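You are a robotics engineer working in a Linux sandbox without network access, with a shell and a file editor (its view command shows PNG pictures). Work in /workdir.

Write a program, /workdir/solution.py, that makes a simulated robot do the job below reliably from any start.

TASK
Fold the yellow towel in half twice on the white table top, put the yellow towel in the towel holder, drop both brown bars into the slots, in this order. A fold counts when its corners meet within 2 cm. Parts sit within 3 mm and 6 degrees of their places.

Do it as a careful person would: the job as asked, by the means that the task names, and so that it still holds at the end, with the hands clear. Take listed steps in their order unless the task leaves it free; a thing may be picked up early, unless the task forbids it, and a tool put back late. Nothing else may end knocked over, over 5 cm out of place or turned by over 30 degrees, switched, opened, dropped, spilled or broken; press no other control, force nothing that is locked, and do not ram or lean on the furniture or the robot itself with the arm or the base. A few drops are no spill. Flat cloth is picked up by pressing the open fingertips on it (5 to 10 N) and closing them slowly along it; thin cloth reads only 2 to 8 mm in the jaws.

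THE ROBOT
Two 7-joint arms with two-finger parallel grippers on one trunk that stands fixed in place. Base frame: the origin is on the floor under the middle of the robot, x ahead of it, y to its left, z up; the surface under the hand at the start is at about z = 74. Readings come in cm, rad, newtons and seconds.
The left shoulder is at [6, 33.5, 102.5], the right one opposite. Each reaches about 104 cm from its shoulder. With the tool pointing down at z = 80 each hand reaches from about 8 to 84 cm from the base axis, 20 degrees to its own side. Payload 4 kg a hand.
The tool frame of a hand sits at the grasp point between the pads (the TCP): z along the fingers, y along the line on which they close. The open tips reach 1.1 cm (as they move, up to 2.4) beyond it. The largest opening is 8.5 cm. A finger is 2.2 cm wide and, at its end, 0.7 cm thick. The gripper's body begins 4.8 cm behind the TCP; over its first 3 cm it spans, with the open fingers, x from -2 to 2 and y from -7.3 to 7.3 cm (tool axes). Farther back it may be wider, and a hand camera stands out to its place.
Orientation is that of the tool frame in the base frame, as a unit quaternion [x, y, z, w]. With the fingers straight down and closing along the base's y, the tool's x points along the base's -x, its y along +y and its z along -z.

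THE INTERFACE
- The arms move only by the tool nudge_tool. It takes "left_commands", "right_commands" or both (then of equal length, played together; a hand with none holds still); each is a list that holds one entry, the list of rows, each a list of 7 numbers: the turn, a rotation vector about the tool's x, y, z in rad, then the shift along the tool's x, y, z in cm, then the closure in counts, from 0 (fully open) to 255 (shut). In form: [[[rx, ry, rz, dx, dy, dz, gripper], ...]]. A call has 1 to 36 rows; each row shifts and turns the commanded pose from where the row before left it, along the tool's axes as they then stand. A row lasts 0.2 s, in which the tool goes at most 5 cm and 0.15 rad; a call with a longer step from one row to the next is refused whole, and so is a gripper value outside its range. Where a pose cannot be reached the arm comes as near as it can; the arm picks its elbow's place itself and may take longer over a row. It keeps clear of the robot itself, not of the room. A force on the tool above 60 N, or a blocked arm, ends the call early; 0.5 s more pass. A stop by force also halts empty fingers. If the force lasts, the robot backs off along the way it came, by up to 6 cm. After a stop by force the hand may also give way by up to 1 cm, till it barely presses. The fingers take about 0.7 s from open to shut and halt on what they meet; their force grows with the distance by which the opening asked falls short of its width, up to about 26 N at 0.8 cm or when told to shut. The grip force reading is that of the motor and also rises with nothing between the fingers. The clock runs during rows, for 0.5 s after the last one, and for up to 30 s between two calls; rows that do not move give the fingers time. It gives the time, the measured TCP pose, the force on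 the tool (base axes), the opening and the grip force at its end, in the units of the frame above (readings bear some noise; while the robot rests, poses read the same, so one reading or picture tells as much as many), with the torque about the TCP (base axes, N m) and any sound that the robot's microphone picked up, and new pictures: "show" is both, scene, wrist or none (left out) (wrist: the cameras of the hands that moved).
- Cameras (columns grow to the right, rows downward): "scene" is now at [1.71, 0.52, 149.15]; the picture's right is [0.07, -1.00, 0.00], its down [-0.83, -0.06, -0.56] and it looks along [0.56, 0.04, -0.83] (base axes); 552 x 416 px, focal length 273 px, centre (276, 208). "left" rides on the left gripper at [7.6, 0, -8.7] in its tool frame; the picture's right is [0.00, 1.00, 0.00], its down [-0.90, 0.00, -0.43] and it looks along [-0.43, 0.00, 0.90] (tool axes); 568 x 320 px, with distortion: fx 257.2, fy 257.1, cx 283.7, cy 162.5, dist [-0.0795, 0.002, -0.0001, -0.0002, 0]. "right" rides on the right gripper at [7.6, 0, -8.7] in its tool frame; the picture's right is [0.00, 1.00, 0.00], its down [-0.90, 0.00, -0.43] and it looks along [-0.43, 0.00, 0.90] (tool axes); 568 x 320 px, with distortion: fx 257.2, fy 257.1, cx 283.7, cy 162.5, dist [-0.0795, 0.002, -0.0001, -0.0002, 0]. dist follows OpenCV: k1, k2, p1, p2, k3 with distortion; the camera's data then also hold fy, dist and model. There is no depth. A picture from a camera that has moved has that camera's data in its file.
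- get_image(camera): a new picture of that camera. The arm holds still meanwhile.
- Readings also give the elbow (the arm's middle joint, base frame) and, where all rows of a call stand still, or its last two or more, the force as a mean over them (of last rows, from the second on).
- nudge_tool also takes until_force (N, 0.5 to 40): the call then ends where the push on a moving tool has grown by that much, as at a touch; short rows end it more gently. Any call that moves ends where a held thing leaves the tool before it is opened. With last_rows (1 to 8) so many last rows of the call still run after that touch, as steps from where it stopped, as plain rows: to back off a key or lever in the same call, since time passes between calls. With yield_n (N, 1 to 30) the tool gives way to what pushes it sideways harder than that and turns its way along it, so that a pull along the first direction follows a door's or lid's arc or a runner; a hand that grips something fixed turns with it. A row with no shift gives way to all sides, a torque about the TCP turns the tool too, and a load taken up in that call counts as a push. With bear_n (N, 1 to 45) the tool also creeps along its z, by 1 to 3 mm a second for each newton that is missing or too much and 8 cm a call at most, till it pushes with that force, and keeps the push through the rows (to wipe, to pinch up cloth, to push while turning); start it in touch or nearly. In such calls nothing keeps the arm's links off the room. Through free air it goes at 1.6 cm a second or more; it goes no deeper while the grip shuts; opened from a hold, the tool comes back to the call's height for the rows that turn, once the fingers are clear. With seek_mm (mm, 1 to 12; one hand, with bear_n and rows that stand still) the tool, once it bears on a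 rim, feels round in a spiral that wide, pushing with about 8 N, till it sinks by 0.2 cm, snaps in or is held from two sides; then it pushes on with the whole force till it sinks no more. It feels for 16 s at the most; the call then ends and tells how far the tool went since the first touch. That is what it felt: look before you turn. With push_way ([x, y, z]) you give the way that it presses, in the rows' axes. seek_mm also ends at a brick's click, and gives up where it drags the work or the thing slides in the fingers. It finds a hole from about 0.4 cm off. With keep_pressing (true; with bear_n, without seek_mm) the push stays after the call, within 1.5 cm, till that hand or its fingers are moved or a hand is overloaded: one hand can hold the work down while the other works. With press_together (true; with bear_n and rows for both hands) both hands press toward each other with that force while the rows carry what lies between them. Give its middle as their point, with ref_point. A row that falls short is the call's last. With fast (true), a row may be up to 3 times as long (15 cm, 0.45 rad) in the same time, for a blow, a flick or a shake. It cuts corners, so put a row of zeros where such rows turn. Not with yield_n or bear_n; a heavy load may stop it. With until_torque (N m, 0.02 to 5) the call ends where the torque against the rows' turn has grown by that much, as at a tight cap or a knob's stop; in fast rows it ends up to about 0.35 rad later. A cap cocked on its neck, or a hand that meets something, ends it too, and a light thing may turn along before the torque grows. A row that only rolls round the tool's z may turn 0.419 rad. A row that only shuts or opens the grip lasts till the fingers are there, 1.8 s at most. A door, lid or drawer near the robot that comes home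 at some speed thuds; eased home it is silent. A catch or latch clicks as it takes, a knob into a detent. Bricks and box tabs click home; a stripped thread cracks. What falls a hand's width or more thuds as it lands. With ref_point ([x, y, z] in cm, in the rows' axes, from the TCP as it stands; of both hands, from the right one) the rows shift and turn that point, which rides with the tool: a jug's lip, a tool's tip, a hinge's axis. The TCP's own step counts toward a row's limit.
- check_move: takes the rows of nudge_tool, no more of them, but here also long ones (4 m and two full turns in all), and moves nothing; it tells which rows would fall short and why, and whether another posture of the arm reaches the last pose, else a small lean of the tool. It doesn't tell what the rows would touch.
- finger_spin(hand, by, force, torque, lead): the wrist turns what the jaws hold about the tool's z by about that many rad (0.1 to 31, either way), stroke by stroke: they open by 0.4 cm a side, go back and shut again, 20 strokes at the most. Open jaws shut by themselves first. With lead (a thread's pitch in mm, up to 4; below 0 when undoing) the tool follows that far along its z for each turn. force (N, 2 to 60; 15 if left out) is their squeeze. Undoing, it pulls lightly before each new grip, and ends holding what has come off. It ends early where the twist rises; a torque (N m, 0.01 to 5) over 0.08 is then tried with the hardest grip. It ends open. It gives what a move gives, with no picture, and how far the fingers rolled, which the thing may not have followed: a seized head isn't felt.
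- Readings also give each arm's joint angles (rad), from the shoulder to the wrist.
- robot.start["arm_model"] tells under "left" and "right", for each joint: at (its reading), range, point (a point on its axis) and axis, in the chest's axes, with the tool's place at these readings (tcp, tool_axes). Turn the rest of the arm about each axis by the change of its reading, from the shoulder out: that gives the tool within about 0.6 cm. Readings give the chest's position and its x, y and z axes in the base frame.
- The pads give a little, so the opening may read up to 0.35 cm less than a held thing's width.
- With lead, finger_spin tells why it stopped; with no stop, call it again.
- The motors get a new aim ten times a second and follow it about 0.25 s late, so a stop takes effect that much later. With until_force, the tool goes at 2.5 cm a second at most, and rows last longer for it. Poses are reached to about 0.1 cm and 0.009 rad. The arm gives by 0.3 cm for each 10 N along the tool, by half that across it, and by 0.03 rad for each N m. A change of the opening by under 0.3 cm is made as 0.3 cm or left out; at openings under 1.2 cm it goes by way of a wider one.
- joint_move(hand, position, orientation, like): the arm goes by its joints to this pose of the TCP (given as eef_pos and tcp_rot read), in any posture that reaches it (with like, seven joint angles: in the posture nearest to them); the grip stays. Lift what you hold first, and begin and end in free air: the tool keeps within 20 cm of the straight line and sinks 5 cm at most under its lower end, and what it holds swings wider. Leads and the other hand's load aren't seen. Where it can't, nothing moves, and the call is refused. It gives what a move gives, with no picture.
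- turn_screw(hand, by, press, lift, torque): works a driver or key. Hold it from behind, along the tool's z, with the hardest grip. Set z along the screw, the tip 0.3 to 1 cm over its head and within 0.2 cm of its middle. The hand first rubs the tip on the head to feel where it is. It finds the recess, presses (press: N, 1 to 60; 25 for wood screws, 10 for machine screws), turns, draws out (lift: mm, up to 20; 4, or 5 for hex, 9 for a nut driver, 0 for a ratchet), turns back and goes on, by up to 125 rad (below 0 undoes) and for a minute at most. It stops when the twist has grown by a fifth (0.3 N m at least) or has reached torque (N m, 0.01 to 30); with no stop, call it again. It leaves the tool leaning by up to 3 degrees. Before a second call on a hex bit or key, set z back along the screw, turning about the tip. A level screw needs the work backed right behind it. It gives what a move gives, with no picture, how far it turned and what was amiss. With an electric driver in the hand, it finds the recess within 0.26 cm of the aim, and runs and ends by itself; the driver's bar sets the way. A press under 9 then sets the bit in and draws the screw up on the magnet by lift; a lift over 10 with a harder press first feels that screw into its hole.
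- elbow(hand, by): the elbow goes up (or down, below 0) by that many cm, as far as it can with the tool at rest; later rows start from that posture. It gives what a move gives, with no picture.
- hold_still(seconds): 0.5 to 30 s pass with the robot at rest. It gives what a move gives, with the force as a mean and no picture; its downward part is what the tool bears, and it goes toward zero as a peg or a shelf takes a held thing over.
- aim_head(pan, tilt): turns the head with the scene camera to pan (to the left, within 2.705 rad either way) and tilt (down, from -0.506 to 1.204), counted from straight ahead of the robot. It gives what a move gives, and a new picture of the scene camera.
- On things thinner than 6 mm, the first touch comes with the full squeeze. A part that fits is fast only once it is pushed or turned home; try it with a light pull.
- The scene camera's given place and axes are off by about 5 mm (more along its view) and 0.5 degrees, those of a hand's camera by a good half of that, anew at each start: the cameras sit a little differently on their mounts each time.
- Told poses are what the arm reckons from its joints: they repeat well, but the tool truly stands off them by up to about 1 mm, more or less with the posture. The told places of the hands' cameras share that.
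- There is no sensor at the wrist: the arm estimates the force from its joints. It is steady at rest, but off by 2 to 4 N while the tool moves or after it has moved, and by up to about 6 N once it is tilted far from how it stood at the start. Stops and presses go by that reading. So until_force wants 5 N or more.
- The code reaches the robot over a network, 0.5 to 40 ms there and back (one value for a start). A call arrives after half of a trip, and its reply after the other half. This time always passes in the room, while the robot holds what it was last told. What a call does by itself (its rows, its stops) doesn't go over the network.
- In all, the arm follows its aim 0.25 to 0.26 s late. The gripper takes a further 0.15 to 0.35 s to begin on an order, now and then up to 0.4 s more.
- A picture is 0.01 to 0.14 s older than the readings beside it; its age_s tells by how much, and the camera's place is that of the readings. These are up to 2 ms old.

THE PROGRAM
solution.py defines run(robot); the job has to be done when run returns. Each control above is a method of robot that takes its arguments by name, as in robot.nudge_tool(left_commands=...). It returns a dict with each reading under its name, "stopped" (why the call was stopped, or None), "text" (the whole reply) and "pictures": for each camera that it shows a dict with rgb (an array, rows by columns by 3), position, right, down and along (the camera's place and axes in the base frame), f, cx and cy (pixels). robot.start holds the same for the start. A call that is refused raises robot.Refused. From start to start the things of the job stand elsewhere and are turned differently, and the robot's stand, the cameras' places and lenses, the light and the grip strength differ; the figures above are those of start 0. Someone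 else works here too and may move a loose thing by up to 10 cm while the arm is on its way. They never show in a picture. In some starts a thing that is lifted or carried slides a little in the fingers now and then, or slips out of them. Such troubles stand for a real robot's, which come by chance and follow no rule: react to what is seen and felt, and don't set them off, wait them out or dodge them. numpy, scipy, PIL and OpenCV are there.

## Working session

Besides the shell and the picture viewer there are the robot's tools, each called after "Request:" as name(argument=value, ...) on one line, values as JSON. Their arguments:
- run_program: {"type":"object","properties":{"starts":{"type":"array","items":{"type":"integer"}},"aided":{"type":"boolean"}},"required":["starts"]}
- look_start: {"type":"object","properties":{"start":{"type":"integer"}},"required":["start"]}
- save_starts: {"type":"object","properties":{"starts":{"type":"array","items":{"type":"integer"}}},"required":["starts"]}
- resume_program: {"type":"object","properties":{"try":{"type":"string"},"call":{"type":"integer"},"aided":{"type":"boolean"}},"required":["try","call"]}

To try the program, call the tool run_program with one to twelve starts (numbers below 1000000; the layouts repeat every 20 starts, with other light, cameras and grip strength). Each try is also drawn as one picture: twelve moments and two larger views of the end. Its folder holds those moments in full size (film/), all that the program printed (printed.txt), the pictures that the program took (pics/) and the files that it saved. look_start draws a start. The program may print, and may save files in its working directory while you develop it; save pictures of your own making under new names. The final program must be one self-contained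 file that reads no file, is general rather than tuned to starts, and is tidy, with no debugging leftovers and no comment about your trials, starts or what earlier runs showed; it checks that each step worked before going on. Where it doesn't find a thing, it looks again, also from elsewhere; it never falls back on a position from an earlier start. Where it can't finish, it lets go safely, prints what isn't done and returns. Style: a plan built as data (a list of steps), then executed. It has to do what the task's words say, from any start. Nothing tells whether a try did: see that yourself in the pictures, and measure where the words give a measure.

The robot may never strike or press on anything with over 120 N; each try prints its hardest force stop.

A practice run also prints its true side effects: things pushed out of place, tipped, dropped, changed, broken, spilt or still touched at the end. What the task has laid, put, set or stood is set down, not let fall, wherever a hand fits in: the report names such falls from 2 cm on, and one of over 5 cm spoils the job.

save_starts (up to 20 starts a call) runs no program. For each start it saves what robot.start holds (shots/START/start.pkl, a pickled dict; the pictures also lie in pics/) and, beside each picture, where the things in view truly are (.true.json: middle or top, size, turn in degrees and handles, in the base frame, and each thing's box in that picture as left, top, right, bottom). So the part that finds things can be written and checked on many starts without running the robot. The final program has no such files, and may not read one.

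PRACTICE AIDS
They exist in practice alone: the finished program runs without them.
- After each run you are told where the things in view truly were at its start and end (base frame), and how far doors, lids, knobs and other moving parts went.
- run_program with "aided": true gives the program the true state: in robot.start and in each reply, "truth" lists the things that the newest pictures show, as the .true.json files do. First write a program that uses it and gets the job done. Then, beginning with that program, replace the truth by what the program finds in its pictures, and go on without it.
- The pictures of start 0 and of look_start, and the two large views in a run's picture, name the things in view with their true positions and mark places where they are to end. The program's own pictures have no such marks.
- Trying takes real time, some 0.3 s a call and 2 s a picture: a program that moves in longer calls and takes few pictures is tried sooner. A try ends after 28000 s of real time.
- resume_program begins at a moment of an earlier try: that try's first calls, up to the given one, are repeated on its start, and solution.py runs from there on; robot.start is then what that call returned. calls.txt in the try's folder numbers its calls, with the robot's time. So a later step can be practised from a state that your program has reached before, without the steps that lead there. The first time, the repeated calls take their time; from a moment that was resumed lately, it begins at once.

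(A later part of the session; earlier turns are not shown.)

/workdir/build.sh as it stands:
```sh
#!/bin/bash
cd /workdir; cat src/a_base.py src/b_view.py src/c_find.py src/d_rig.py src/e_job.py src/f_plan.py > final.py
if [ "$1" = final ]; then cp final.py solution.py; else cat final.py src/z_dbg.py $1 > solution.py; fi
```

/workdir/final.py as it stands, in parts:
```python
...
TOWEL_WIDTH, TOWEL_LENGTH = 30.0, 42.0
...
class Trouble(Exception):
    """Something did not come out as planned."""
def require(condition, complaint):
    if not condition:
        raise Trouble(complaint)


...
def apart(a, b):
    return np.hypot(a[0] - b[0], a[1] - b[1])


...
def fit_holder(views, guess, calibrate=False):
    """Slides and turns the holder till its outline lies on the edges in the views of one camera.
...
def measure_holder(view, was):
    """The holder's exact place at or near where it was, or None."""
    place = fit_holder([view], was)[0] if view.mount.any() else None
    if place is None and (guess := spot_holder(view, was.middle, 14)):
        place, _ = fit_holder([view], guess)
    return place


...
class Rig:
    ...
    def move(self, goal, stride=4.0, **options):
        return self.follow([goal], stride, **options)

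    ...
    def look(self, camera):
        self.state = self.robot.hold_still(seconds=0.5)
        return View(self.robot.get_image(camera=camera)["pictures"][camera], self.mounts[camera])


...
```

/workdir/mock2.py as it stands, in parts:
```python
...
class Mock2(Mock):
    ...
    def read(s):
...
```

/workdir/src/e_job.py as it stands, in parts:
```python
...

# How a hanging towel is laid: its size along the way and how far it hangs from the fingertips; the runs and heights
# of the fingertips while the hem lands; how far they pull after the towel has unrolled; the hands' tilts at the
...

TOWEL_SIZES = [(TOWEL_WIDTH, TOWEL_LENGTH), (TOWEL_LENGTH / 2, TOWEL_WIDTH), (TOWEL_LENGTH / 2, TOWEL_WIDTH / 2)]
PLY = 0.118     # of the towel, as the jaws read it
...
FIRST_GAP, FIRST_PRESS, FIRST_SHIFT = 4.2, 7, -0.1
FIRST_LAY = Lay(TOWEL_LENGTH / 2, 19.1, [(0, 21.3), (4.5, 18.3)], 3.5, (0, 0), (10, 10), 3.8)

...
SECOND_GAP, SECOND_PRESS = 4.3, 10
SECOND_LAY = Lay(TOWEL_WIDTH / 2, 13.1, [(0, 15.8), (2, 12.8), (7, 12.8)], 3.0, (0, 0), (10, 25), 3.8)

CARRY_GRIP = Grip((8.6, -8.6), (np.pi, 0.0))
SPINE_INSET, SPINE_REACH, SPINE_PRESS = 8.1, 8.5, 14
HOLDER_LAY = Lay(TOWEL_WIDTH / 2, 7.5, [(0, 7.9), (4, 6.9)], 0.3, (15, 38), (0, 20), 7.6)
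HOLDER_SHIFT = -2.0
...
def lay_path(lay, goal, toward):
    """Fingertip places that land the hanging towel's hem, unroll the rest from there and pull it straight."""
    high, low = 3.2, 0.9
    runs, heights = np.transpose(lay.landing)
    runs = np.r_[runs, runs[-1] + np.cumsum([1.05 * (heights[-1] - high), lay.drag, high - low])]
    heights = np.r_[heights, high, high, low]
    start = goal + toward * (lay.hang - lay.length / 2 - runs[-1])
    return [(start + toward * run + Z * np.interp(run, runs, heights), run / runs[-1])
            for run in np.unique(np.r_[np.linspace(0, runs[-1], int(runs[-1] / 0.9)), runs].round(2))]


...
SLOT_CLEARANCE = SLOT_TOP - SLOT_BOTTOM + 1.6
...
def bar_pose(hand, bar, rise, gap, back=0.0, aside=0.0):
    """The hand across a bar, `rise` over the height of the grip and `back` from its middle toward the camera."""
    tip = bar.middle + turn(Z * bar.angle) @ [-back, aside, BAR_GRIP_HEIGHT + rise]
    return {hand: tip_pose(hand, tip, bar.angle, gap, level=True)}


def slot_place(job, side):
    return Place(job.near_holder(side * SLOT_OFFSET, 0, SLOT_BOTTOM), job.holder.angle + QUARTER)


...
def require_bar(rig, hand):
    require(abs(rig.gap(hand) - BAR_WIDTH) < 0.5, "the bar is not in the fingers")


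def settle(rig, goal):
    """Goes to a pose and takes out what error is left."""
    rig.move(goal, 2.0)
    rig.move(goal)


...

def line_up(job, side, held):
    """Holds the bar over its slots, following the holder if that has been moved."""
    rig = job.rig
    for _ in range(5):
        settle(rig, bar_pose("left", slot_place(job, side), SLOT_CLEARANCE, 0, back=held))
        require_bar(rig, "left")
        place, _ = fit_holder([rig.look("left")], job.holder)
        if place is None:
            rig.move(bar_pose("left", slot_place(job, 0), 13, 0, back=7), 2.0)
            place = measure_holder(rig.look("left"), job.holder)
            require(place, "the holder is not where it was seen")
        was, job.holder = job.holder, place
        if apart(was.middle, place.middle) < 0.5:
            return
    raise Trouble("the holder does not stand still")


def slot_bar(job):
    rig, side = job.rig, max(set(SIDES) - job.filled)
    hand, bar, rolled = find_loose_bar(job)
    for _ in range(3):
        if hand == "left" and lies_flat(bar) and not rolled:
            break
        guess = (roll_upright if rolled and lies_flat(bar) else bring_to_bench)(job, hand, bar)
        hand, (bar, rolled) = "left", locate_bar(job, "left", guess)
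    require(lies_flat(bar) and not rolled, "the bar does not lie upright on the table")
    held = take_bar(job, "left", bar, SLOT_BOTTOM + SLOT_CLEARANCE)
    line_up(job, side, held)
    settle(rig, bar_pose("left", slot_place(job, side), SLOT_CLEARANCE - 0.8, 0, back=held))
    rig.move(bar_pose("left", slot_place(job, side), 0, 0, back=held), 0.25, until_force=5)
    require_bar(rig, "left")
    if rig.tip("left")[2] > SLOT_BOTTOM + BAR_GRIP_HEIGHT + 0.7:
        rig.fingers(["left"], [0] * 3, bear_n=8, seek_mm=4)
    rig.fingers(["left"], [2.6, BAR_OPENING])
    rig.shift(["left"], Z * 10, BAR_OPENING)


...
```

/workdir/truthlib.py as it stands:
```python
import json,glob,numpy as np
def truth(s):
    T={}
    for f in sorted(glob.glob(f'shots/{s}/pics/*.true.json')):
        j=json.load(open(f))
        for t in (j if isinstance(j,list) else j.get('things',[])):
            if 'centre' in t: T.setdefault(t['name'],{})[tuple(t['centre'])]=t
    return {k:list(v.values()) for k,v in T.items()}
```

```bash
cd /workdir && python3 - <<'EOF'
def rep(p,a,b):
    s=open(p).read(); assert s.count(a)==1,(p,a); open(p,'w').write(s.replace(a,b))
p='src/e_job.py'; s=open(p).read()
old=s[s.index("# How a hanging towel is laid"):s.index("TOWEL_SIZES =")]
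rep(p,old,'''# How a hanging towel is laid: its size along the way; how far it hangs from the fingertips; their course as (run,
# height), which lands the hem, unrolls the rest and pulls the plies straight; the hands' tilts in degrees at the
# beginning and at the end; and the opening that lets go.
Lay = namedtuple("Lay", "length hang course tilts_first tilts_last release")

''')
rep(p,"FIRST_LAY = Lay(TOWEL_LENGTH / 2, 19.1, [(0, 21.3), (4.5, 18.3)], 3.5, (0, 0), (10, 10), 3.8)",
"FIRST_COURSE = [(0, 21.3), (4.5, 18.3), (20.4, 3.2), (23.9, 3.2), (26.2, 0.9)]\nFIRST_LAY = Lay(TOWEL_LENGTH / 2, 19.1, FIRST_COURSE, (0, 0), (10, 10), 3.8)")
rep(p,"SECOND_LAY = Lay(TOWEL_WIDTH / 2, 13.1, [(0, 15.8), (2, 12.8), (7, 12.8)], 3.0, (0, 0), (10, 25), 3.8)",
"SECOND_COURSE = [(0, 15.8), (2, 12.8), (7, 12.8), (17.1, 3.2), (18.1, 3.2), (20.4, 0.9), (22.9, 0.9)]\nSECOND_LAY = Lay(TOWEL_WIDTH / 2, 13.1, SECOND_COURSE, (0, 0), (10, 25), 3.8)")
rep(p,"HOLDER_LAY = Lay(TOWEL_WIDTH / 2, 7.5, [(0, 7.9), (4, 6.9)], 0.3, (15, 38), (0, 20), 7.6)",
"HOLDER_COURSE = [(0, 7.9), (4, 6.9), (7.9, 3.2), (8.2, 3.2), (10.5, 0.9)]\nHOLDER_LAY = Lay(TOWEL_WIDTH / 2, 7.5, HOLDER_COURSE, (15, 38), (0, 20), 7.6)")
rep(p,"= 8.1, 8.5, 14","= 8.2, 8.5, 14")
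s=open(p).read()
old=s[s.index('    """Fingertip places that land'):s.index("    start = goal + toward * (lay.hang")]
rep(p,old,'''    """The fingertips' places along the course, each with the share of it that lies behind."""
    runs, heights = np.transpose(lay.course)
''')
old=s[s.index("def line_up("):s.index("def slot_bar(")]
rep(p,old,'''def stands_still(job, place):
    return place and apart(place.middle, job.holder.middle) < 0.5 and abs(place.angle - job.holder.angle) < 0.02


def line_up(job, side, held):
    """Holds the bar over its slots. A close look tells if the holder has moved; a look from higher up, where to."""
    rig = job.rig
    for _ in range(5):
        settle(rig, bar_pose("left", slot_place(job, side), SLOT_CLEARANCE, 0, back=held))
        require_bar(rig, "left")
        if stands_still(job, fit_holder([rig.look("left")], job.holder)[0]):
            return
        rig.move(bar_pose("left", slot_place(job, 0), 13, 0, back=7), 2.0)
        place = measure_holder(rig.look("left"), job.holder)
        require(place, "the holder is not where it was seen")
        if stands_still(job, place):
            return
        job.holder = place
    raise Trouble("the holder does not stand still")


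''')
EOF
./build.sh final; python3 mock2.py 0 7| tail -4; ./build.sh ""
```

```text
Done.
0 [59.  35.5] t 280 calls 208 [[6.03, -0.08, 2.39], [-5.99, -0.13, 2.39]] fold_once[c12 ey-4 r6:0.2 t18] fold_twice[c8 ey-1 l4:0.3 t25] stow_towel[c11 ey3 l6:0.5 t43]
Done.
7 [54.  25.5] t 279 calls 208 [[6.01, 0.05, 2.39], [-6.0, -0.02, 2.39]] fold_twice[c11 ey4 l4:0.4 t25]
```

Request:
run_program(starts=[110,111,112,113,114,115,116,117,118,119,120,125], aided=true)

```text
start 110: the program ran to its end; ended at 407 s after 239 calls; force stops 0; side effects: none; picture: runs/081_start110/film.png
truly, at the start (base frame, cm): yellow towel middle [49.3, -10.2, 74.1], its own corners [[62.6, 11.5, 74.1], [33.4, 9.6, 74.1], [36.0, -31.7, 74.1], [65.3, -30.1, 74.1]], 100% lying open; white table top top [63.5, -31.5, 74.0], turned 90.0 degrees; towel holder top [49.0, 25.5, 74.8], turned 90.0 degrees; holder bar middle [46.4, -37.8, 75.0], turned -172.0 degrees; holder bar middle [46.1, -45.5, 75.0], turned -175.0 degrees; teal mailer left inner wall middle [43.5, -53.8, 74.1], turned to 0.0 degrees (shut 90.0, open 0.0); teal mailer left wall top middle [43.5, -56.7, 74.1], turned to 0.0 degrees (shut 90.0, open 0.0); teal mailer left back ear middle [51.4, -60.4, 74.1], turned to 0.0 degrees (shut 90.0, open 0.0); teal mailer left outer wall middle [43.5, -59.7, 74.1], turned to -0.0 degrees (shut 90.0, open 0.0); towel holder middle [49.0, 25.5, 77.0], turned -90.0 degrees; teal mailer left lid wing middle [59.6, -61.6, 74.1], turned to 0.0 degrees (shut 90.0, open 0.0); teal mailer left front ear middle [35.6, -60.4, 74.1], turned to -0.0 degrees (shut 90.0, open 0.0); teal mailer back wall middle [51.6, -71.0, 74.1], turned to -0.0 degrees (shut 90.0,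 open 0.0); teal mailer middle [43.5, -71.0, 74.1], turned -90.0 degrees; teal mailer lid middle [59.5, -71.0, 74.1], turned to -0.0 degrees (shut 90.0, open 0.0)
truly, at the end (base frame, cm): yellow towel middle [48.8, 24.5, 75.5], its own corners [[38.6, 31.2, 75.4], [38.9, 30.9, 74.9], [39.2, 31.1, 75.0], [38.9, 31.2, 75.2]], 24% lying open; towel holder top [49.0, 25.5, 74.8], turned 90.0 degrees; holder bar middle [55.0, 25.6, 79.0], turned 90.0 degrees; holder bar middle [43.0, 25.4, 79.0], turned 90.0 degrees; teal mailer right front ear middle [35.6, -81.6, 74.1], turned to -0.0 degrees (shut 90.0, open 0.0); teal mailer front wall middle [35.5, -71.0, 74.1], turned to 0.0 degrees (shut 90.0, open 0.0); towel holder middle [49.0, 25.5, 77.0], turned -90.0 degrees; teal mailer right outer wall middle [43.5, -82.2, 74.1], turned to -0.0 degrees (shut 90.0, open 0.0)
truly, parts that move: teal mailer left inner wall turns from 90 (shut) to 0 (open) degrees: 0 at the start, 0 to 0 on the way, 0 at the end; teal mailer left wall top turns from 90 (shut) to 0 (open) degrees: 0 at the start, 0 to 0 on the way, 0 at the end; teal mailer left back ear turns from 90 (shut) to 0 (open) degrees: 0 at the start, 0 to 0 on the way, 0 at the end; teal mailer left outer wall turns from 90 (shut) to 0 (open) degrees: -0 at the start, -0 to -0 on the way, -0 at the end; teal mailer left lid wing turns from 90 (shut) to 0 (open) degrees: 0 at the start, 0 to 0 on the way, 0 at the end; teal mailer left front ear turns from 90 (shut) to 0 (open) degrees: -0 at the start, -0 to -0 on the way, -0 at the end; teal mailer back wall turns from 90 (shut) to 0 (open) degrees: -0 at the start, -0 to -0 on the way, -0 at the end; teal mailer lid turns from 90 (shut) to 0 (open) degrees: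 -0 at the start, -0 to -0 on the way, -0 at the end
set one bar into its slots: the bar is not in the fingers
Done.

start 111: the program ran to its end; ended at 375 s after 219 calls; force stops 0; side effects: none; picture: runs/081_start111/film.png
truly, at the start (base frame, cm): yellow towel middle [55.0, -1.5, 74.1], its own corners [[69.6, 19.3, 74.1], [40.4, 19.3, 74.1], [40.4, -22.1, 74.1], [69.7, -22.4, 74.1]], 99% lying open; white table top top [68.5, -21.5, 74.0], turned 90.0 degrees; towel holder top [54.0, 35.5, 74.8], turned 90.0 degrees; holder bar middle [62.4, -27.2, 75.0], turned -172.0 degrees; holder bar middle [55.7, -37.3, 75.0], turned -10.0 degrees; towel holder middle [54.0, 35.5, 77.0], turned -90.0 degrees; teal mailer left inner wall middle [48.5, -43.8, 74.1], turned to 0.0 degrees (shut 90.0, open 0.0); teal mailer left wall top middle [48.5, -46.7, 74.1], turned to 0.0 degrees (shut 90.0, open 0.0)
truly, at the end (base frame, cm): yellow towel middle [54.0, 34.3, 75.4], its own corners [[43.9, 41.3, 75.5], [43.5, 39.6, 74.9], [44.5, 41.1, 75.1], [44.0, 41.0, 75.3]], 25% lying open; towel holder top [54.0, 35.5, 74.8], turned 90.0 degrees; holder bar middle [60.0, 35.6, 79.0], turned 90.0 degrees; holder bar middle [48.0, 35.4, 79.0], turned -90.0 degrees; teal mailer right front ear middle [40.6, -71.6, 74.1], turned to -0.0 degrees (shut 90.0, open 0.0); towel holder middle [54.0, 35.5, 77.0], turned -90.0 degrees
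truly, parts that move: teal mailer left inner wall turns from 90 (shut) to 0 (open) degrees: 0 at the start, 0 to 0 on the way, 0 at the end; teal mailer left wall top turns from 90 (shut) to 0 (open) degrees: 0 at the start, 0 to 0 on the way, 0 at the end; teal mailer front wall turns from 90 (shut) to 0 (open) degrees: 0 at the start, 0 to 0 on the way, 0 at the end; teal mailer left front ear turns from 90 (shut) to 0 (open) degrees: -0 at the start, -0 to -0 on the way, -0 at the end; teal mailer right front ear turns from 90 (shut) to 0 (open) degrees: -0 at the start, -0 to -0 on the way, -0 at the end; teal mailer left outer wall turns from 90 (shut) to 0 (open) degrees: -0 at the start, -0 to -0 on the way, -0 at the end; teal mailer right outer wall turns from 90 (shut) to 0 (open) degrees: -0 at the start, -0 to -0 on the way, -0 at the end; teal mailer back wall turns from 90 (shut) to 0 (open) degrees: -0 at the start, -0 to -0 on the way, -0 at the end
Done.

start 112: the program ran to its end; ended at 406 s after 239 calls; force stops 0; side effects: none; picture: runs/081_start112/film.png
truly, at the start (base frame, cm): yellow towel middle [55.0, 3.5, 74.1], its own corners [[69.6, 24.3, 74.1], [40.4, 24.3, 74.1], [40.4, -17.1, 74.1], [69.7, -17.4, 74.1]], 99% lying open; white table top top [68.5, -16.5, 74.0], turned 90.0 degrees; towel holder top [54.0, 40.5, 74.8], turned 90.0 degrees; holder bar middle [62.2, -23.7, 75.0], turned 174.0 degrees; holder bar middle [50.9, -30.8, 75.0], turned 169.0 degrees; teal mailer left inner wall middle [48.5, -38.8, 74.1], turned to 0.0 degrees (shut 90.0, open 0.0); towel holder middle [54.0, 40.5, 77.0], turned -90.0 degrees; teal mailer left wall top middle [48.5, -41.7, 74.1], turned to 0.0 degrees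 (shut 90.0, open 0.0); teal mailer left outer wall middle [48.5, -44.7, 74.1], turned to -0.0 degrees (shut 90.0, open 0.0); teal mailer left back ear middle [56.4, -45.4, 74.1], turned to 0.0 degrees (shut 90.0, open 0.0); teal mailer left front ear middle [40.6, -45.4, 74.1], turned to -0.0 degrees (shut 90.0, open 0.0); teal mailer left lid wing middle [64.6, -46.6, 74.1], turned to 0.0 degrees (shut 90.0, open 0.0)
truly, at the end (base frame, cm): yellow towel middle [54.0, 39.9, 75.7], its own corners [[44.0, 46.3, 75.7], [44.0, 46.1, 74.9], [44.2, 46.0, 75.1], [44.3, 46.1, 75.5]], 21% lying open; towel holder top [54.0, 40.5, 74.8], turned 90.0 degrees; holder bar middle [60.1, 40.4, 79.0], turned 90.0 degrees; holder bar middle [48.1, 40.6, 79.0], turned 90.0 degrees; towel holder middle [54.0, 40.5, 77.0], turned -90.0 degrees
truly, parts that move: teal mailer left inner wall turns from 90 (shut) to 0 (open) degrees: 0 at the start, 0 to 0 on the way, 0 at the end; teal mailer left wall top turns from 90 (shut) to 0 (open) degrees: 0 at the start, 0 to 0 on the way, 0 at the end; teal mailer left outer wall turns from 90 (shut) to 0 (open) degrees: -0 at the start, -0 to -0 on the way, -0 at the end; teal mailer left back ear turns from 90 (shut) to 0 (open) degrees: 0 at the start, 0 to 0 on the way, 0 at the end; teal mailer left front ear turns from 90 (shut) to 0 (open) degrees: -0 at the start, -0 to -0 on the way, -0 at the end; teal mailer left lid wing turns from 90 (shut) to 0 (open) degrees: 0 at the start, 0 to 0 on the way, 0 at the end; teal mailer front wall turns from 90 (shut) to 0 (open) degrees: 0 at the start, 0 to 0 on the way, 0 at the end; teal mailer right front ear turns from 90 (shut) to 0 (open) degrees: -0 at the start, -0 to -0 on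 the way, -0 at the end
set one bar into its slots: the bar is not in the fingers
Done.

start 113: the program ran to its end; ended at 383 s after 232 calls; force stops 0; side effects: none; picture: runs/081_start113/film.png
truly, at the start (base frame, cm): yellow towel middle [55.1, -5.0, 74.1], its own corners [[71.3, 14.7, 74.1], [42.1, 16.8, 74.1], [39.0, -24.5, 74.1], [68.2, -26.9, 74.1]], 100% lying open; white table top top [63.5, -26.5, 74.0], turned 90.0 degrees; towel holder top [49.0, 30.5, 74.8], turned 90.0 degrees; holder bar middle [43.9, -32.1, 75.0], turned 178.0 degrees; holder bar middle [52.3, -42.3, 75.0], turned 153.0 degrees; towel holder middle [49.0, 30.5, 77.0], turned -90.0 degrees; teal mailer left inner wall middle [43.5, -48.8, 74.1], turned to 0.0 degrees (shut 90.0, open 0.0); teal mailer left wall top middle [43.5, -51.7, 74.1], turned to 0.0 degrees (shut 90.0, open 0.0); teal mailer left outer wall middle [43.5, -54.7, 74.1], turned to -0.0 degrees (shut 90.0, open 0.0); teal mailer left back ear middle [51.4, -55.4, 74.1], turned to 0.0 degrees (shut 90.0, open 0.0)
truly, at the end (base frame, cm): yellow towel middle [49.0, 29.8, 75.6], its own corners [[39.0, 36.6, 75.4], [39.0, 36.5, 74.9], [39.3, 36.2, 75.1], [39.2, 36.5, 75.2]], 23% lying open; towel holder top [48.9, 30.5, 74.8], turned 90.0 degrees; holder bar middle [54.9, 30.5, 79.0], turned 90.0 degrees; holder bar middle [42.9, 30.7, 79.0], turned 90.0 degrees; teal mailer right front ear middle [35.6, -76.6, 74.1], turned to -0.0 degrees (shut 90.0, open 0.0); teal mailer front wall middle [35.5, -66.0, 74.1], turned to 0.0 degrees (shut 90.0, open 0.0); towel holder middle [48.9, 30.5, 77.0], turned -90.0 degrees; teal mailer right outer wall middle [43.5, -77.2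, 74.1], turned to -0.0 degrees (shut 90.0, open 0.0); teal mailer right wall top middle [43.5, -80.2, 74.1], turned to 0.0 degrees (shut 90.0, open 0.0); teal mailer right inner wall middle [43.5, -83.1, 74.1], turned to 0.0 degrees (shut 90.0, open 0.0)
truly, parts that move: teal mailer left inner wall turns from 90 (shut) to 0 (open) degrees: 0 at the start, 0 to 0 on the way, 0 at the end; teal mailer left wall top turns from 90 (shut) to 0 (open) degrees: 0 at the start, 0 to 0 on the way, 0 at the end; teal mailer left outer wall turns from 90 (shut) to 0 (open) degrees: -0 at the start, -0 to -0 on the way, -0 at the end; teal mailer left back ear turns from 90 (shut) to 0 (open) degrees: 0 at the start, 0 to 0 on the way, 0 at the end; teal mailer left front ear turns from 90 (shut) to 0 (open) degrees: -0 at the start, -0 to -0 on the way, -0 at the end; teal mailer front wall turns from 90 (shut) to 0 (open) degrees: 0 at the start, 0 to 0 on the way, 0 at the end; teal mailer back wall turns from 90 (shut) to 0 (open) degrees: -0 at the start, -0 to -0 on the way, -0 at the end; teal mailer right front ear turns from 90 (shut) to 0 (open) degrees: -0 at the start, -0 to -0 on the way, -0 at the end
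Done.

start 114: the program ran to its end; ended at 503 s after 319 calls; force stops 0; side effects: none; picture: runs/081_start114/film.png
truly, at the start (base frame, cm): yellow towel middle [55.0, -1.2, 74.1], its own corners [[72.2, 17.6, 74.1], [43.1, 21.3, 74.1], [37.9, -19.8, 74.1], [66.9, -23.7, 74.1]], 100% lying open; white table top top [63.5, -21.5, 74.0], turned 90.0 degrees; towel holder top [49.0, 35.5, 74.8], turned 90.0 degrees; holder bar middle [47.3, -28.1, 75.0], turned -175.0 degrees; holder bar middle [59.0, -37.7, 75.0], turned 164.0 degrees; towel holder middle [49.0, 35.5, 77.0], turned -90.0 degrees; teal mailer left inner wall middle [43.5, -43.8, 74.1], turned to 0.0 degrees (shut 90.0, open 0.0); teal mailer left wall top middle [43.5, -46.7, 74.1], turned to 0.0 degrees (shut 90.0, open 0.0)
truly, at the end (base frame, cm): yellow towel middle [49.2, 34.8, 75.5], its own corners [[38.7, 41.0, 75.4], [39.3, 41.1, 74.9], [39.4, 41.1, 75.1], [39.3, 41.2, 75.2]], 23% lying open; towel holder top [49.0, 35.5, 74.8], turned 90.0 degrees; holder bar middle [55.0, 35.4, 79.0], turned 90.0 degrees; holder bar middle [43.0, 35.5, 79.0], turned 90.0 degrees; teal mailer right front ear middle [35.6, -71.6, 74.1], turned to -0.0 degrees (shut 90.0, open 0.0); teal mailer front wall middle [35.5, -61.0, 74.1], turned to 0.0 degrees (shut 90.0, open 0.0); towel holder middle [49.0, 35.5, 77.0], turned -90.0 degrees; teal mailer right inner wall middle [43.5, -78.1, 74.1], turned to 0.0 degrees (shut 90.0, open 0.0); teal mailer right wall top middle [43.5, -75.2, 74.1], turned to 0.0 degrees (shut 90.0, open 0.0)
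truly, parts that move: teal mailer left inner wall turns from 90 (shut) to 0 (open) degrees: 0 at the start, 0 to 0 on the way, 0 at the end; teal mailer left wall top turns from 90 (shut) to 0 (open) degrees: 0 at the start, 0 to 0 on the way, 0 at the end; teal mailer front wall turns from 90 (shut) to 0 (open) degrees: 0 at the start, 0 to 0 on the way, 0 at the end; teal mailer left front ear turns from 90 (shut) to 0 (open) degrees: -0 at the start, -0 to -0 on the way, -0 at the end; teal mailer left outer wall turns from 90 (shut) to 0 (open) degrees: -0 at the start, -0 to -0 on the way, -0 at the end; teal mailer right front ear turns from 90 (shut) to 0 (open) degrees: -0 at the start, -0 to -0 on the way, -0 at the end; teal mailer back wall turns from 90 (shut) to 0 (open) degrees: -0 at the start, -0 to -0 on the way, -0 at the end; teal mailer right outer wall turns from 90 (shut) to 0 (open) degrees: -0 at the start, -0 to -0 on the way, -0 at the end
set one bar into its slots: stopped in row 9 (right hand): the held thing left the tool; the commanded pose is now the measured one
set one bar into its slots: stopped in row 6 (right hand): the held thing left the tool; the commanded pose is now the measured one
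set one bar into its slots: stopped in row 8 (left hand): the held thing left the tool; the commanded pose is now the measured one
set one bar into its slots: stopped in row 11 (left hand): the held thing left the tool; the commanded pose is now the measured one
set one bar into its slots: stopped in row 6 (left hand): the held thing left the tool; the commanded pose is now the measured one
Done.

start 115: the program ran to its end; ended at 377 s after 219 calls; force stops 0; side effects: none; picture: runs/081_start115/film.png
truly, at the start (base frame, cm): yellow towel middle [53.8, 6.5, 74.1], its own corners [[68.4, 27.3, 74.1], [39.2, 27.3, 74.1], [39.2, -14.1, 74.1], [68.5, -14.4, 74.1]], 100% lying open; white table top top [63.5, -16.5, 74.0], turned 90.0 degrees; towel holder top [49.0, 40.5, 74.8], turned 90.0 degrees; holder bar middle [49.8, -19.5, 75.0], turned -179.0 degrees; holder bar middle [53.5, -28.3, 75.0], turned 12.0 degrees; towel holder middle [49.0, 40.5, 77.0], turned -90.0 degrees; teal mailer left inner wall middle [43.5, -38.8, 74.1], turned to 0.0 degrees (shut 90.0, open 0.0); teal mailer left wall top middle [43.5, -41.7, 74.1], turned to 0.0 degrees (shut 90.0, open 0.0); teal mailer left outer wall middle [43.5, -44.7, 74.1], turned to -0.0 degrees (shut 90.0, open 0.0); teal mailer left front ear middle [35.6, -45.4, 74.1], turned to -0.0 degrees (shut 90.0, open 0.0)
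truly, at the end (base frame, cm): yellow towel middle [48.9, 39.8, 75.7], its own corners [[38.8, 46.1, 75.4], [39.0, 46.0, 74.9], [39.2, 45.7, 75.1], [39.2, 46.0, 75.2]], 22% lying open; towel holder top [49.0, 40.5, 74.8], turned 90.0 degrees; holder bar middle [55.0, 40.6, 79.0], turned 90.0 degrees; holder bar middle [43.0, 40.5, 79.0], turned 90.0 degrees; teal mailer right front ear middle [35.6, -66.6, 74.1], turned to -0.0 degrees (shut 90.0, open 0.0); towel holder middle [49.0, 40.5, 77.0], turned -90.0 degrees; teal mailer front wall middle [35.5, -56.0, 74.1], turned to 0.0 degrees (shut 90.0, open 0.0); teal mailer right inner wall middle [43.5, -73.1, 74.1], turned to 0.0 degrees (shut 90.0, open 0.0)
truly, parts that move: teal mailer left inner wall turns from 90 (shut) to 0 (open) degrees: 0 at the start, 0 to 0 on the way, 0 at the end; teal mailer left wall top turns from 90 (shut) to 0 (open) degrees: 0 at the start, 0 to 0 on the way, 0 at the end; teal mailer left outer wall turns from 90 (shut) to 0 (open) degrees: -0 at the start, -0 to -0 on the way, -0 at the end; teal mailer left front ear turns from 90 (shut) to 0 (open) degrees: -0 at the start, -0 to -0 on the way, -0 at the end; teal mailer front wall turns from 90 (shut) to 0 (open) degrees: 0 at the start, 0 to 0 on the way, 0 at the end; teal mailer right front ear turns from 90 (shut) to 0 (open) degrees: -0 at the start, -0 to -0 on the way, -0 at the end; teal mailer right outer wall turns from 90 (shut) to 0 (open) degrees: -0 at the start, -0 to -0 on the way, -0 at the end; teal mailer right wall top turns from 90 (shut) to 0 (open) degrees: 0 at the start, 0 to 0 on the way, 0 at the end
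Done.

start 116: the program ran to its end; ended at 388 s after 225 calls; force stops 0; side effects: none; picture: runs/081_start116/film.png
truly, at the start (base frame, cm): yellow towel middle [43.5, 0.1, 74.1], its own corners [[58.2, 20.9, 74.1], [28.9, 20.9, 74.1], [28.8, -20.4, 74.1], [58.1, -20.8, 74.1]], 99% lying open; white table top top [58.5, -21.5, 74.0], turned 90.0 degrees; towel holder top [44.0, 35.5, 74.8], turned 90.0 degrees; holder bar middle [53.2, -25.1, 75.0], turned 180.0 degrees; holder bar middle [56.5, -37.9, 75.0], turned 20.0 degrees; towel holder middle [44.0, 35.5, 77.0], turned -90.0 degrees; teal mailer left inner wall middle [38.5, -43.8, 74.1], turned to 0.0 degrees (shut 90.0, open 0.0); teal mailer left wall top middle [38.5, -46.8, 74.1], turned to 0.0 degrees (shut 90.0, open 0.0); teal mailer left back ear middle [46.4, -50.4, 74.1], turned to 0.0 degrees (shut 90.0, open 0.0); teal mailer left lid wing middle [54.6, -51.6, 74.1], turned to 0.0 degrees (shut 90.0, open 0.0); teal mailer left outer wall middle [38.5, -49.7, 74.1], turned to -0.0 degrees (shut 90.0, open 0.0)
truly, at the end (base frame, cm): yellow towel middle [43.8, 34.6, 75.5], its own corners [[34.1, 41.4, 75.4], [33.8, 41.0, 74.9], [34.1, 41.1, 75.0], [34.3, 41.3, 75.2]], 23% lying open; towel holder top [44.0, 35.5, 74.8], turned 90.0 degrees; holder bar middle [49.9, 35.4, 79.0], turned 90.0 degrees; holder bar middle [38.0, 35.6, 79.0], turned 90.0 degrees; teal mailer right front ear middle [30.6, -71.6, 74.1], turned to -0.0 degrees (shut 90.0, open 0.0); teal mailer front wall middle [30.5, -61.0, 74.1], turned to 0.0 degrees (shut 90.0, open 0.0); teal mailer right inner wall middle [38.5, -78.2, 74.1], turned to 0.0 degrees (shut 90.0, open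 0.0); towel holder middle [44.0, 35.5, 77.0], turned -90.0 degrees; teal mailer right wall top middle [38.5, -75.2, 74.1], turned to 0.0 degrees (shut 90.0, open 0.0); teal mailer right outer wall middle [38.5, -72.3, 74.1], turned to -0.0 degrees (shut 90.0, open 0.0); teal mailer middle [38.5, -61.0, 74.1], turned -90.0 degrees
truly, parts that move: teal mailer left inner wall turns from 90 (shut) to 0 (open) degrees: 0 at the start, 0 to 0 on the way, 0 at the end; teal mailer left wall top turns from 90 (shut) to 0 (open) degrees: 0 at the start, 0 to 0 on the way, 0 at the end; teal mailer left back ear turns from 90 (shut) to 0 (open) degrees: 0 at the start, 0 to 0 on the way, 0 at the end; teal mailer left lid wing turns from 90 (shut) to 0 (open) degrees: 0 at the start, 0 to 0 on the way, 0 at the end; teal mailer left outer wall turns from 90 (shut) to 0 (open) degrees: -0 at the start, -0 to -0 on the way, -0 at the end; teal mailer front wall turns from 90 (shut) to 0 (open) degrees: 0 at the start, 0 to 0 on the way, 0 at the end; teal mailer left front ear turns from 90 (shut) to 0 (open) degrees: -0 at the start, -0 to -0 on the way, -0 at the end; teal mailer back wall turns from 90 (shut) to 0 (open) degrees: -0 at the start, -0 to -0 on the way, -0 at the end
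Done.

start 117: the program ran to its end; ended at 371 s after 223 calls; force stops 0; side effects: none; picture: runs/081_start117/film.png
truly, at the start (base frame, cm): yellow towel middle [51.5, -1.2, 74.1], its own corners [[61.2, 22.4, 74.1], [32.8, 15.8, 74.1], [41.8, -24.5, 74.1], [70.4, -18.3, 74.1]], 100% lying open; white table top top [58.5, -21.5, 74.0], turned 90.0 degrees; towel holder top [44.0, 35.5, 74.8], turned 90.0 degrees; holder bar middle [52.3, -28.2, 75.0], turned 177.0 degrees; holder bar middle [44.3, -38.1, 75.0], turned 167.0 degrees; towel holder middle [44.0, 35.5, 77.0], turned -90.0 degrees; teal mailer left inner wall middle [38.5, -43.8, 74.1], turned to 0.0 degrees (shut 90.0, open 0.0); teal mailer left wall top middle [38.5, -46.7, 74.1], turned to 0.0 degrees (shut 90.0, open 0.0); teal mailer left back ear middle [46.4, -50.4, 74.1], turned to 0.0 degrees (shut 90.0, open 0.0); teal mailer left lid wing middle [54.6, -51.6, 74.1], turned to 0.0 degrees (shut 90.0, open 0.0); teal mailer left outer wall middle [38.5, -49.7, 74.1], turned to -0.0 degrees (shut 90.0, open 0.0)
truly, at the end (base frame, cm): yellow towel middle [43.8, 35.0, 75.7], its own corners [[33.7, 41.3, 75.4], [33.7, 41.0, 74.9], [34.0, 40.9, 75.1], [33.9, 41.0, 75.2]], 22% lying open; towel holder top [44.0, 35.5, 74.8], turned 90.0 degrees; holder bar middle [49.9, 35.5, 79.0], turned 90.0 degrees; holder bar middle [38.0, 35.5, 79.0], turned 90.0 degrees; teal mailer right front ear middle [30.6, -71.6, 74.1], turned to -0.0 degrees (shut 90.0, open 0.0); teal mailer front wall middle [30.5, -61.0, 74.1], turned to 0.0 degrees (shut 90.0, open 0.0); teal mailer right inner wall middle [38.5, -78.2, 74.1], turned to 0.0 degrees (shut 90.0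, open 0.0); towel holder middle [44.0, 35.5, 77.0], turned -90.0 degrees; teal mailer right wall top middle [38.5, -75.2, 74.1], turned to 0.0 degrees (shut 90.0, open 0.0); teal mailer right outer wall middle [38.5, -72.2, 74.1], turned to -0.0 degrees (shut 90.0, open 0.0); teal mailer middle [38.5, -61.0, 74.1], turned -90.0 degrees
truly, parts that move: teal mailer left inner wall turns from 90 (shut) to 0 (open) degrees: 0 at the start, 0 to 0 on the way, 0 at the end; teal mailer left wall top turns from 90 (shut) to 0 (open) degrees: 0 at the start, 0 to 0 on the way, 0 at the end; teal mailer left back ear turns from 90 (shut) to 0 (open) degrees: 0 at the start, 0 to 0 on the way, 0 at the end; teal mailer left lid wing turns from 90 (shut) to 0 (open) degrees: 0 at the start, 0 to 0 on the way, 0 at the end; teal mailer left outer wall turns from 90 (shut) to 0 (open) degrees: -0 at the start, -0 to -0 on the way, -0 at the end; teal mailer front wall turns from 90 (shut) to 0 (open) degrees: 0 at the start, 0 to 0 on the way, 0 at the end; teal mailer left front ear turns from 90 (shut) to 0 (open) degrees: -0 at the start, -0 to -0 on the way, -0 at the end; teal mailer back wall turns from 90 (shut) to 0 (open) degrees: -0 at the start, -0 to -0 on the way, -0 at the end
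Done.

start 118: the program ran to its end; ended at 409 s after 249 calls; force stops 0; side effects: none; picture: runs/081_start118/film.png
truly, at the start (base frame, cm): yellow towel middle [38.2, 4.9, 74.1], its own corners [[54.9, 24.1, 74.1], [25.8, 27.1, 74.1], [21.5, -14.0, 74.1], [50.6, -17.4, 74.1]], 100% lying open; white table top top [53.5, -16.5, 74.0], turned 90.0 degrees; towel holder top [39.0, 40.5, 74.8], turned 90.0 degrees; holder bar middle [48.7, -23.0, 75.0], turned 176.0 degrees; holder bar middle [47.7, -30.1, 75.0], turned -177.0 degrees; towel holder middle [39.0, 40.5, 77.0], turned -90.0 degrees; teal mailer left inner wall middle [33.5, -38.8, 74.1], turned to 0.0 degrees (shut 90.0, open 0.0); teal mailer left lid wing middle [49.6, -46.6, 74.1], turned to 0.0 degrees (shut 90.0, open 0.0); teal mailer left back ear middle [41.4, -45.4, 74.1], turned to 0.0 degrees (shut 90.0, open 0.0); teal mailer left wall top middle [33.5, -41.8, 74.1], turned to 0.0 degrees (shut 90.0, open 0.0); teal mailer left outer wall middle [33.5, -44.7, 74.1], turned to -0.0 degrees (shut 90.0, open 0.0)
truly, at the end (base frame, cm): yellow towel middle [39.0, 40.1, 75.7], its own corners [[28.9, 46.6, 75.4], [29.3, 46.3, 74.9], [29.4, 46.3, 75.1], [29.1, 46.4, 75.2]], 21% lying open; towel holder top [38.9, 40.5, 74.8], turned 90.0 degrees; holder bar middle [44.8, 40.5, 79.0], turned 90.0 degrees; holder bar middle [32.8, 40.6, 79.0], turned 90.0 degrees; teal mailer right front ear middle [25.6, -66.6, 74.1], turned to -0.0 degrees (shut 90.0, open 0.0); teal mailer right inner wall middle [33.5, -73.2, 74.1], turned to 0.0 degrees (shut 90.0, open 0.0); teal mailer right wall top middle [33.5, -70.2, 74.1], turned to 0.0 degrees (shut 90.0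, open 0.0); teal mailer right outer wall middle [33.5, -67.2, 74.1], turned to -0.0 degrees (shut 90.0, open 0.0); filter lever middle [28.6, -101.0, 74.9], turned -120.0 degrees; sesame brittle packet middle [38.5, -83.2, 75.3], turned -2.0 degrees; towel holder middle [38.9, 40.5, 77.0], turned -90.0 degrees; teal mailer middle [33.5, -56.0, 74.1], turned -90.0 degrees
truly, parts that move: teal mailer left inner wall turns from 90 (shut) to 0 (open) degrees: 0 at the start, 0 to 0 on the way, 0 at the end; teal mailer left lid wing turns from 90 (shut) to 0 (open) degrees: 0 at the start, 0 to 0 on the way, 0 at the end; teal mailer left back ear turns from 90 (shut) to 0 (open) degrees: 0 at the start, 0 to 0 on the way, 0 at the end; teal mailer left wall top turns from 90 (shut) to 0 (open) degrees: 0 at the start, 0 to 0 on the way, 0 at the end; teal mailer left outer wall turns from 90 (shut) to 0 (open) degrees: -0 at the start, -0 to -0 on the way, -0 at the end; teal mailer back wall turns from 90 (shut) to 0 (open) degrees: -0 at the start, -0 to -0 on the way, -0 at the end; teal mailer right outer wall turns from 90 (shut) to 0 (open) degrees: -0 at the start, -0 to -0 on the way, -0 at the end; teal mailer right back ear turns from 90 (shut) to 0 (open) degrees: 0 at the start, 0 to 0 on the way, 0 at the end
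set the other bar into its slots: the fingers met something
Done.

start 119: the program ran to its end; ended at 382 s after 220 calls; force stops 0; side effects: none; picture: runs/081_start119/film.png
truly, at the start (base frame, cm): yellow towel middle [51.5, -7.7, 74.1], its own corners [[64.4, 14.3, 74.1], [35.2, 11.8, 74.1], [38.6, -29.4, 74.1], [67.8, -27.3, 74.1]], 100% lying open; white table top top [68.5, -26.5, 74.0], turned 90.0 degrees; towel holder top [54.0, 30.5, 74.8], turned 90.0 degrees; holder bar middle [63.5, -36.1, 75.0], turned 171.0 degrees; holder bar middle [63.6, -43.4, 75.0], turned -178.0 degrees; towel holder middle [54.0, 30.5, 77.0], turned -90.0 degrees; teal mailer left inner wall middle [48.5, -48.8, 74.1], turned to 0.0 degrees (shut 90.0, open 0.0); teal mailer left wall top middle [48.5, -51.7, 74.1], turned to 0.0 degrees (shut 90.0, open 0.0); teal mailer left outer wall middle [48.5, -54.7, 74.1], turned to -0.0 degrees (shut 90.0, open 0.0); teal mailer left back ear middle [56.4, -55.4, 74.1], turned to 0.0 degrees (shut 90.0, open 0.0); teal mailer left front ear middle [40.6, -55.4, 74.1], turned to -0.0 degrees (shut 90.0, open 0.0)
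truly, at the end (base frame, cm): yellow towel middle [53.9, 30.0, 75.7], its own corners [[43.9, 36.3, 75.8], [43.9, 36.2, 74.9], [44.2, 36.1, 75.1], [44.1, 36.3, 75.2]], 22% lying open; towel holder top [54.1, 30.5, 74.8], turned 90.0 degrees; holder bar middle [60.1, 30.6, 79.0], turned 90.0 degrees; holder bar middle [48.1, 30.7, 79.0], turned 90.0 degrees; towel holder middle [54.1, 30.5, 77.0], turned -90.0 degrees; teal mailer right front ear middle [40.6, -76.6, 74.1], turned to -0.0 degrees (shut 90.0, open 0.0); teal mailer front wall middle [40.5, -66.0, 74.1], turned to 0.0 degrees (shut 90.0, open 0.0)
truly, parts that move: teal mailer left inner wall turns from 90 (shut) to 0 (open) degrees: 0 at the start, 0 to 0 on the way, 0 at the end; teal mailer left wall top turns from 90 (shut) to 0 (open) degrees: 0 at the start, 0 to 0 on the way, 0 at the end; teal mailer left outer wall turns from 90 (shut) to 0 (open) degrees: -0 at the start, -0 to -0 on the way, -0 at the end; teal mailer left back ear turns from 90 (shut) to 0 (open) degrees: 0 at the start, 0 to 0 on the way, 0 at the end; teal mailer left front ear turns from 90 (shut) to 0 (open) degrees: -0 at the start, -0 to -0 on the way, -0 at the end; teal mailer front wall turns from 90 (shut) to 0 (open) degrees: 0 at the start, 0 to 0 on the way, 0 at the end; teal mailer right front ear turns from 90 (shut) to 0 (open) degrees: -0 at the start, -0 to -0 on the way, -0 at the end; teal mailer back wall turns from 90 (shut) to 0 (open) degrees: -0 at the start, -0 to -0 on the way, -0 at the end
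Done.

start 120: the program ran to its end; ended at 173 s after 100 calls; force stops 0; side effects: none; picture: runs/081_start120/film.png
truly, at the start (base frame, cm): yellow towel middle [60.0, -1.5, 74.1], its own corners [[74.6, 19.3, 74.1], [45.4, 19.3, 74.1], [45.4, -22.1, 74.1], [74.7, -22.4, 74.1]], 99% lying open; white table top top [73.5, -21.5, 74.0], turned 90.0 degrees; towel holder top [59.0, 35.5, 74.8], turned 90.0 degrees; holder bar middle [58.5, -27.9, 75.0], turned -179.0 degrees; holder bar middle [60.3, -37.7, 75.0], turned 179.0 degrees; towel holder middle [59.0, 35.5, 77.0], turned -90.0 degrees; teal mailer left inner wall middle [53.5, -43.8, 74.1], turned to 0.0 degrees (shut 90.0, open 0.0); teal mailer left wall top middle [53.5, -46.7, 74.1], turned to 0.0 degrees (shut 90.0, open 0.0); teal mailer left outer wall middle [53.5, -49.7, 74.1], turned to -0.0 degrees (shut 90.0, open 0.0); teal mailer left front ear middle [45.6, -50.4, 74.1], turned to -0.0 degrees (shut 90.0, open 0.0); teal mailer left back ear middle [61.4, -50.4, 74.1], turned to 0.0 degrees (shut 90.0, open 0.0); teal mailer left lid wing middle [69.6, -51.6, 74.1], turned to 0.0 degrees (shut 90.0, open 0.0)
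truly, at the end (base frame, cm): yellow towel middle [56.7, 9.5, 74.9], its own corners [[46.5, 9.9, 74.1], [46.6, 7.1, 74.1], [47.1, 8.1, 74.1], [47.0, 9.4, 74.1]], 18% lying open; white table top top [73.5, -21.5, 74.0], turned 90.0 degrees; towel holder top [59.0, 35.5, 74.8], turned 90.0 degrees; holder bar middle [58.5, -27.9, 75.0], turned -179.0 degrees
truly, parts that move: teal mailer left inner wall turns from 90 (shut) to 0 (open) degrees: 0 at the start, 0 to 0 on the way, 0 at the end; teal mailer left wall top turns from 90 (shut) to 0 (open) degrees: 0 at the start, 0 to 0 on the way, 0 at the end; teal mailer left outer wall turns from 90 (shut) to 0 (open) degrees: -0 at the start, -0 to -0 on the way, -0 at the end; teal mailer left front ear turns from 90 (shut) to 0 (open) degrees: -0 at the start, -0 to -0 on the way, -0 at the end; teal mailer left back ear turns from 90 (shut) to 0 (open) degrees: 0 at the start, 0 to 0 on the way, 0 at the end; teal mailer left lid wing turns from 90 (shut) to 0 (open) degrees: 0 at the start, 0 to 0 on the way, 0 at the end; teal mailer front wall turns from 90 (shut) to 0 (open) degrees: 0 at the start, 0 to 0 on the way, 0 at the end; teal mailer right front ear turns from 90 (shut) to 0 (open) degrees: -0 at the start, -0 to -0 on the way, -0 at the end
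fold the towel in half again: a hand fell short of its pose
fold the towel in half again: the towel does not lie folded once
fold the towel in half again: the towel does not lie folded once
Not done: fold the towel in half again; put the towel in the holder; set one bar into its slots; set the other bar into its slots

start 125: the program ran to its end; ended at 368 s after 219 calls; force stops 0; side effects: none; picture: runs/081_start125/film.png
truly, at the start (base frame, cm): yellow towel middle [50.0, 3.5, 74.1], its own corners [[64.7, 24.3, 74.1], [35.4, 24.3, 74.1], [35.3, -17.1, 74.1], [64.6, -17.4, 74.1]], 99% lying open; white table top top [63.5, -16.5, 74.0], turned 90.0 degrees; towel holder top [49.0, 40.5, 74.8], turned 90.0 degrees; holder bar middle [42.3, -20.3, 75.0], turned -175.0 degrees; holder bar middle [54.1, -27.4, 75.0], turned -167.0 degrees; towel holder middle [49.0, 40.5, 77.0], turned -90.0 degrees; teal mailer left inner wall middle [43.5, -38.8, 74.1], turned to 0.0 degrees (shut 90.0, open 0.0); teal mailer left wall top middle [43.5, -41.8, 74.1], turned to 0.0 degrees (shut 90.0, open 0.0); teal mailer left back ear middle [51.4, -45.4, 74.1], turned to 0.0 degrees (shut 90.0, open 0.0); teal mailer left outer wall middle [43.5, -44.7, 74.1], turned to -0.0 degrees (shut 90.0, open 0.0); teal mailer left lid wing middle [59.6, -46.6, 74.1], turned to 0.0 degrees (shut 90.0, open 0.0); teal mailer left front ear middle [35.6, -45.4, 74.1], turned to -0.0 degrees (shut 90.0, open 0.0)
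truly, at the end (base frame, cm): yellow towel middle [48.9, 39.1, 75.3], its own corners [[39.0, 46.2, 75.7], [39.2, 46.1, 74.9], [39.4, 46.0, 75.1], [39.1, 46.1, 75.2]], 26% lying open; towel holder top [49.0, 40.5, 74.8], turned 90.0 degrees; holder bar middle [55.0, 40.5, 79.0], turned 90.0 degrees; holder bar middle [43.0, 40.5, 79.0], turned -90.0 degrees; teal mailer right front ear middle [35.6, -66.6, 74.1], turned to -0.0 degrees (shut 90.0, open 0.0); towel holder middle [49.0, 40.5, 77.0], turned -90.0 degrees; teal mailer right inner wall middle [43.5, -73.2, 74.1], turned to 0.0 degrees (shut 90.0, open 0.0)
truly, parts that move: teal mailer left inner wall turns from 90 (shut) to 0 (open) degrees: 0 at the start, 0 to 0 on the way, 0 at the end; teal mailer left wall top turns from 90 (shut) to 0 (open) degrees: 0 at the start, 0 to 0 on the way, 0 at the end; teal mailer left back ear turns from 90 (shut) to 0 (open) degrees: 0 at the start, 0 to 0 on the way, 0 at the end; teal mailer left outer wall turns from 90 (shut) to 0 (open) degrees: -0 at the start, -0 to -0 on the way, -0 at the end; teal mailer left lid wing turns from 90 (shut) to 0 (open) degrees: 0 at the start, 0 to 0 on the way, 0 at the end; teal mailer left front ear turns from 90 (shut) to 0 (open) degrees: -0 at the start, -0 to -0 on the way, -0 at the end; teal mailer front wall turns from 90 (shut) to 0 (open) degrees: 0 at the start, 0 to 0 on the way, 0 at the end; teal mailer right front ear turns from 90 (shut) to 0 (open) degrees: -0 at the start, -0 to -0 on the way, -0 at the end
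Done.
```

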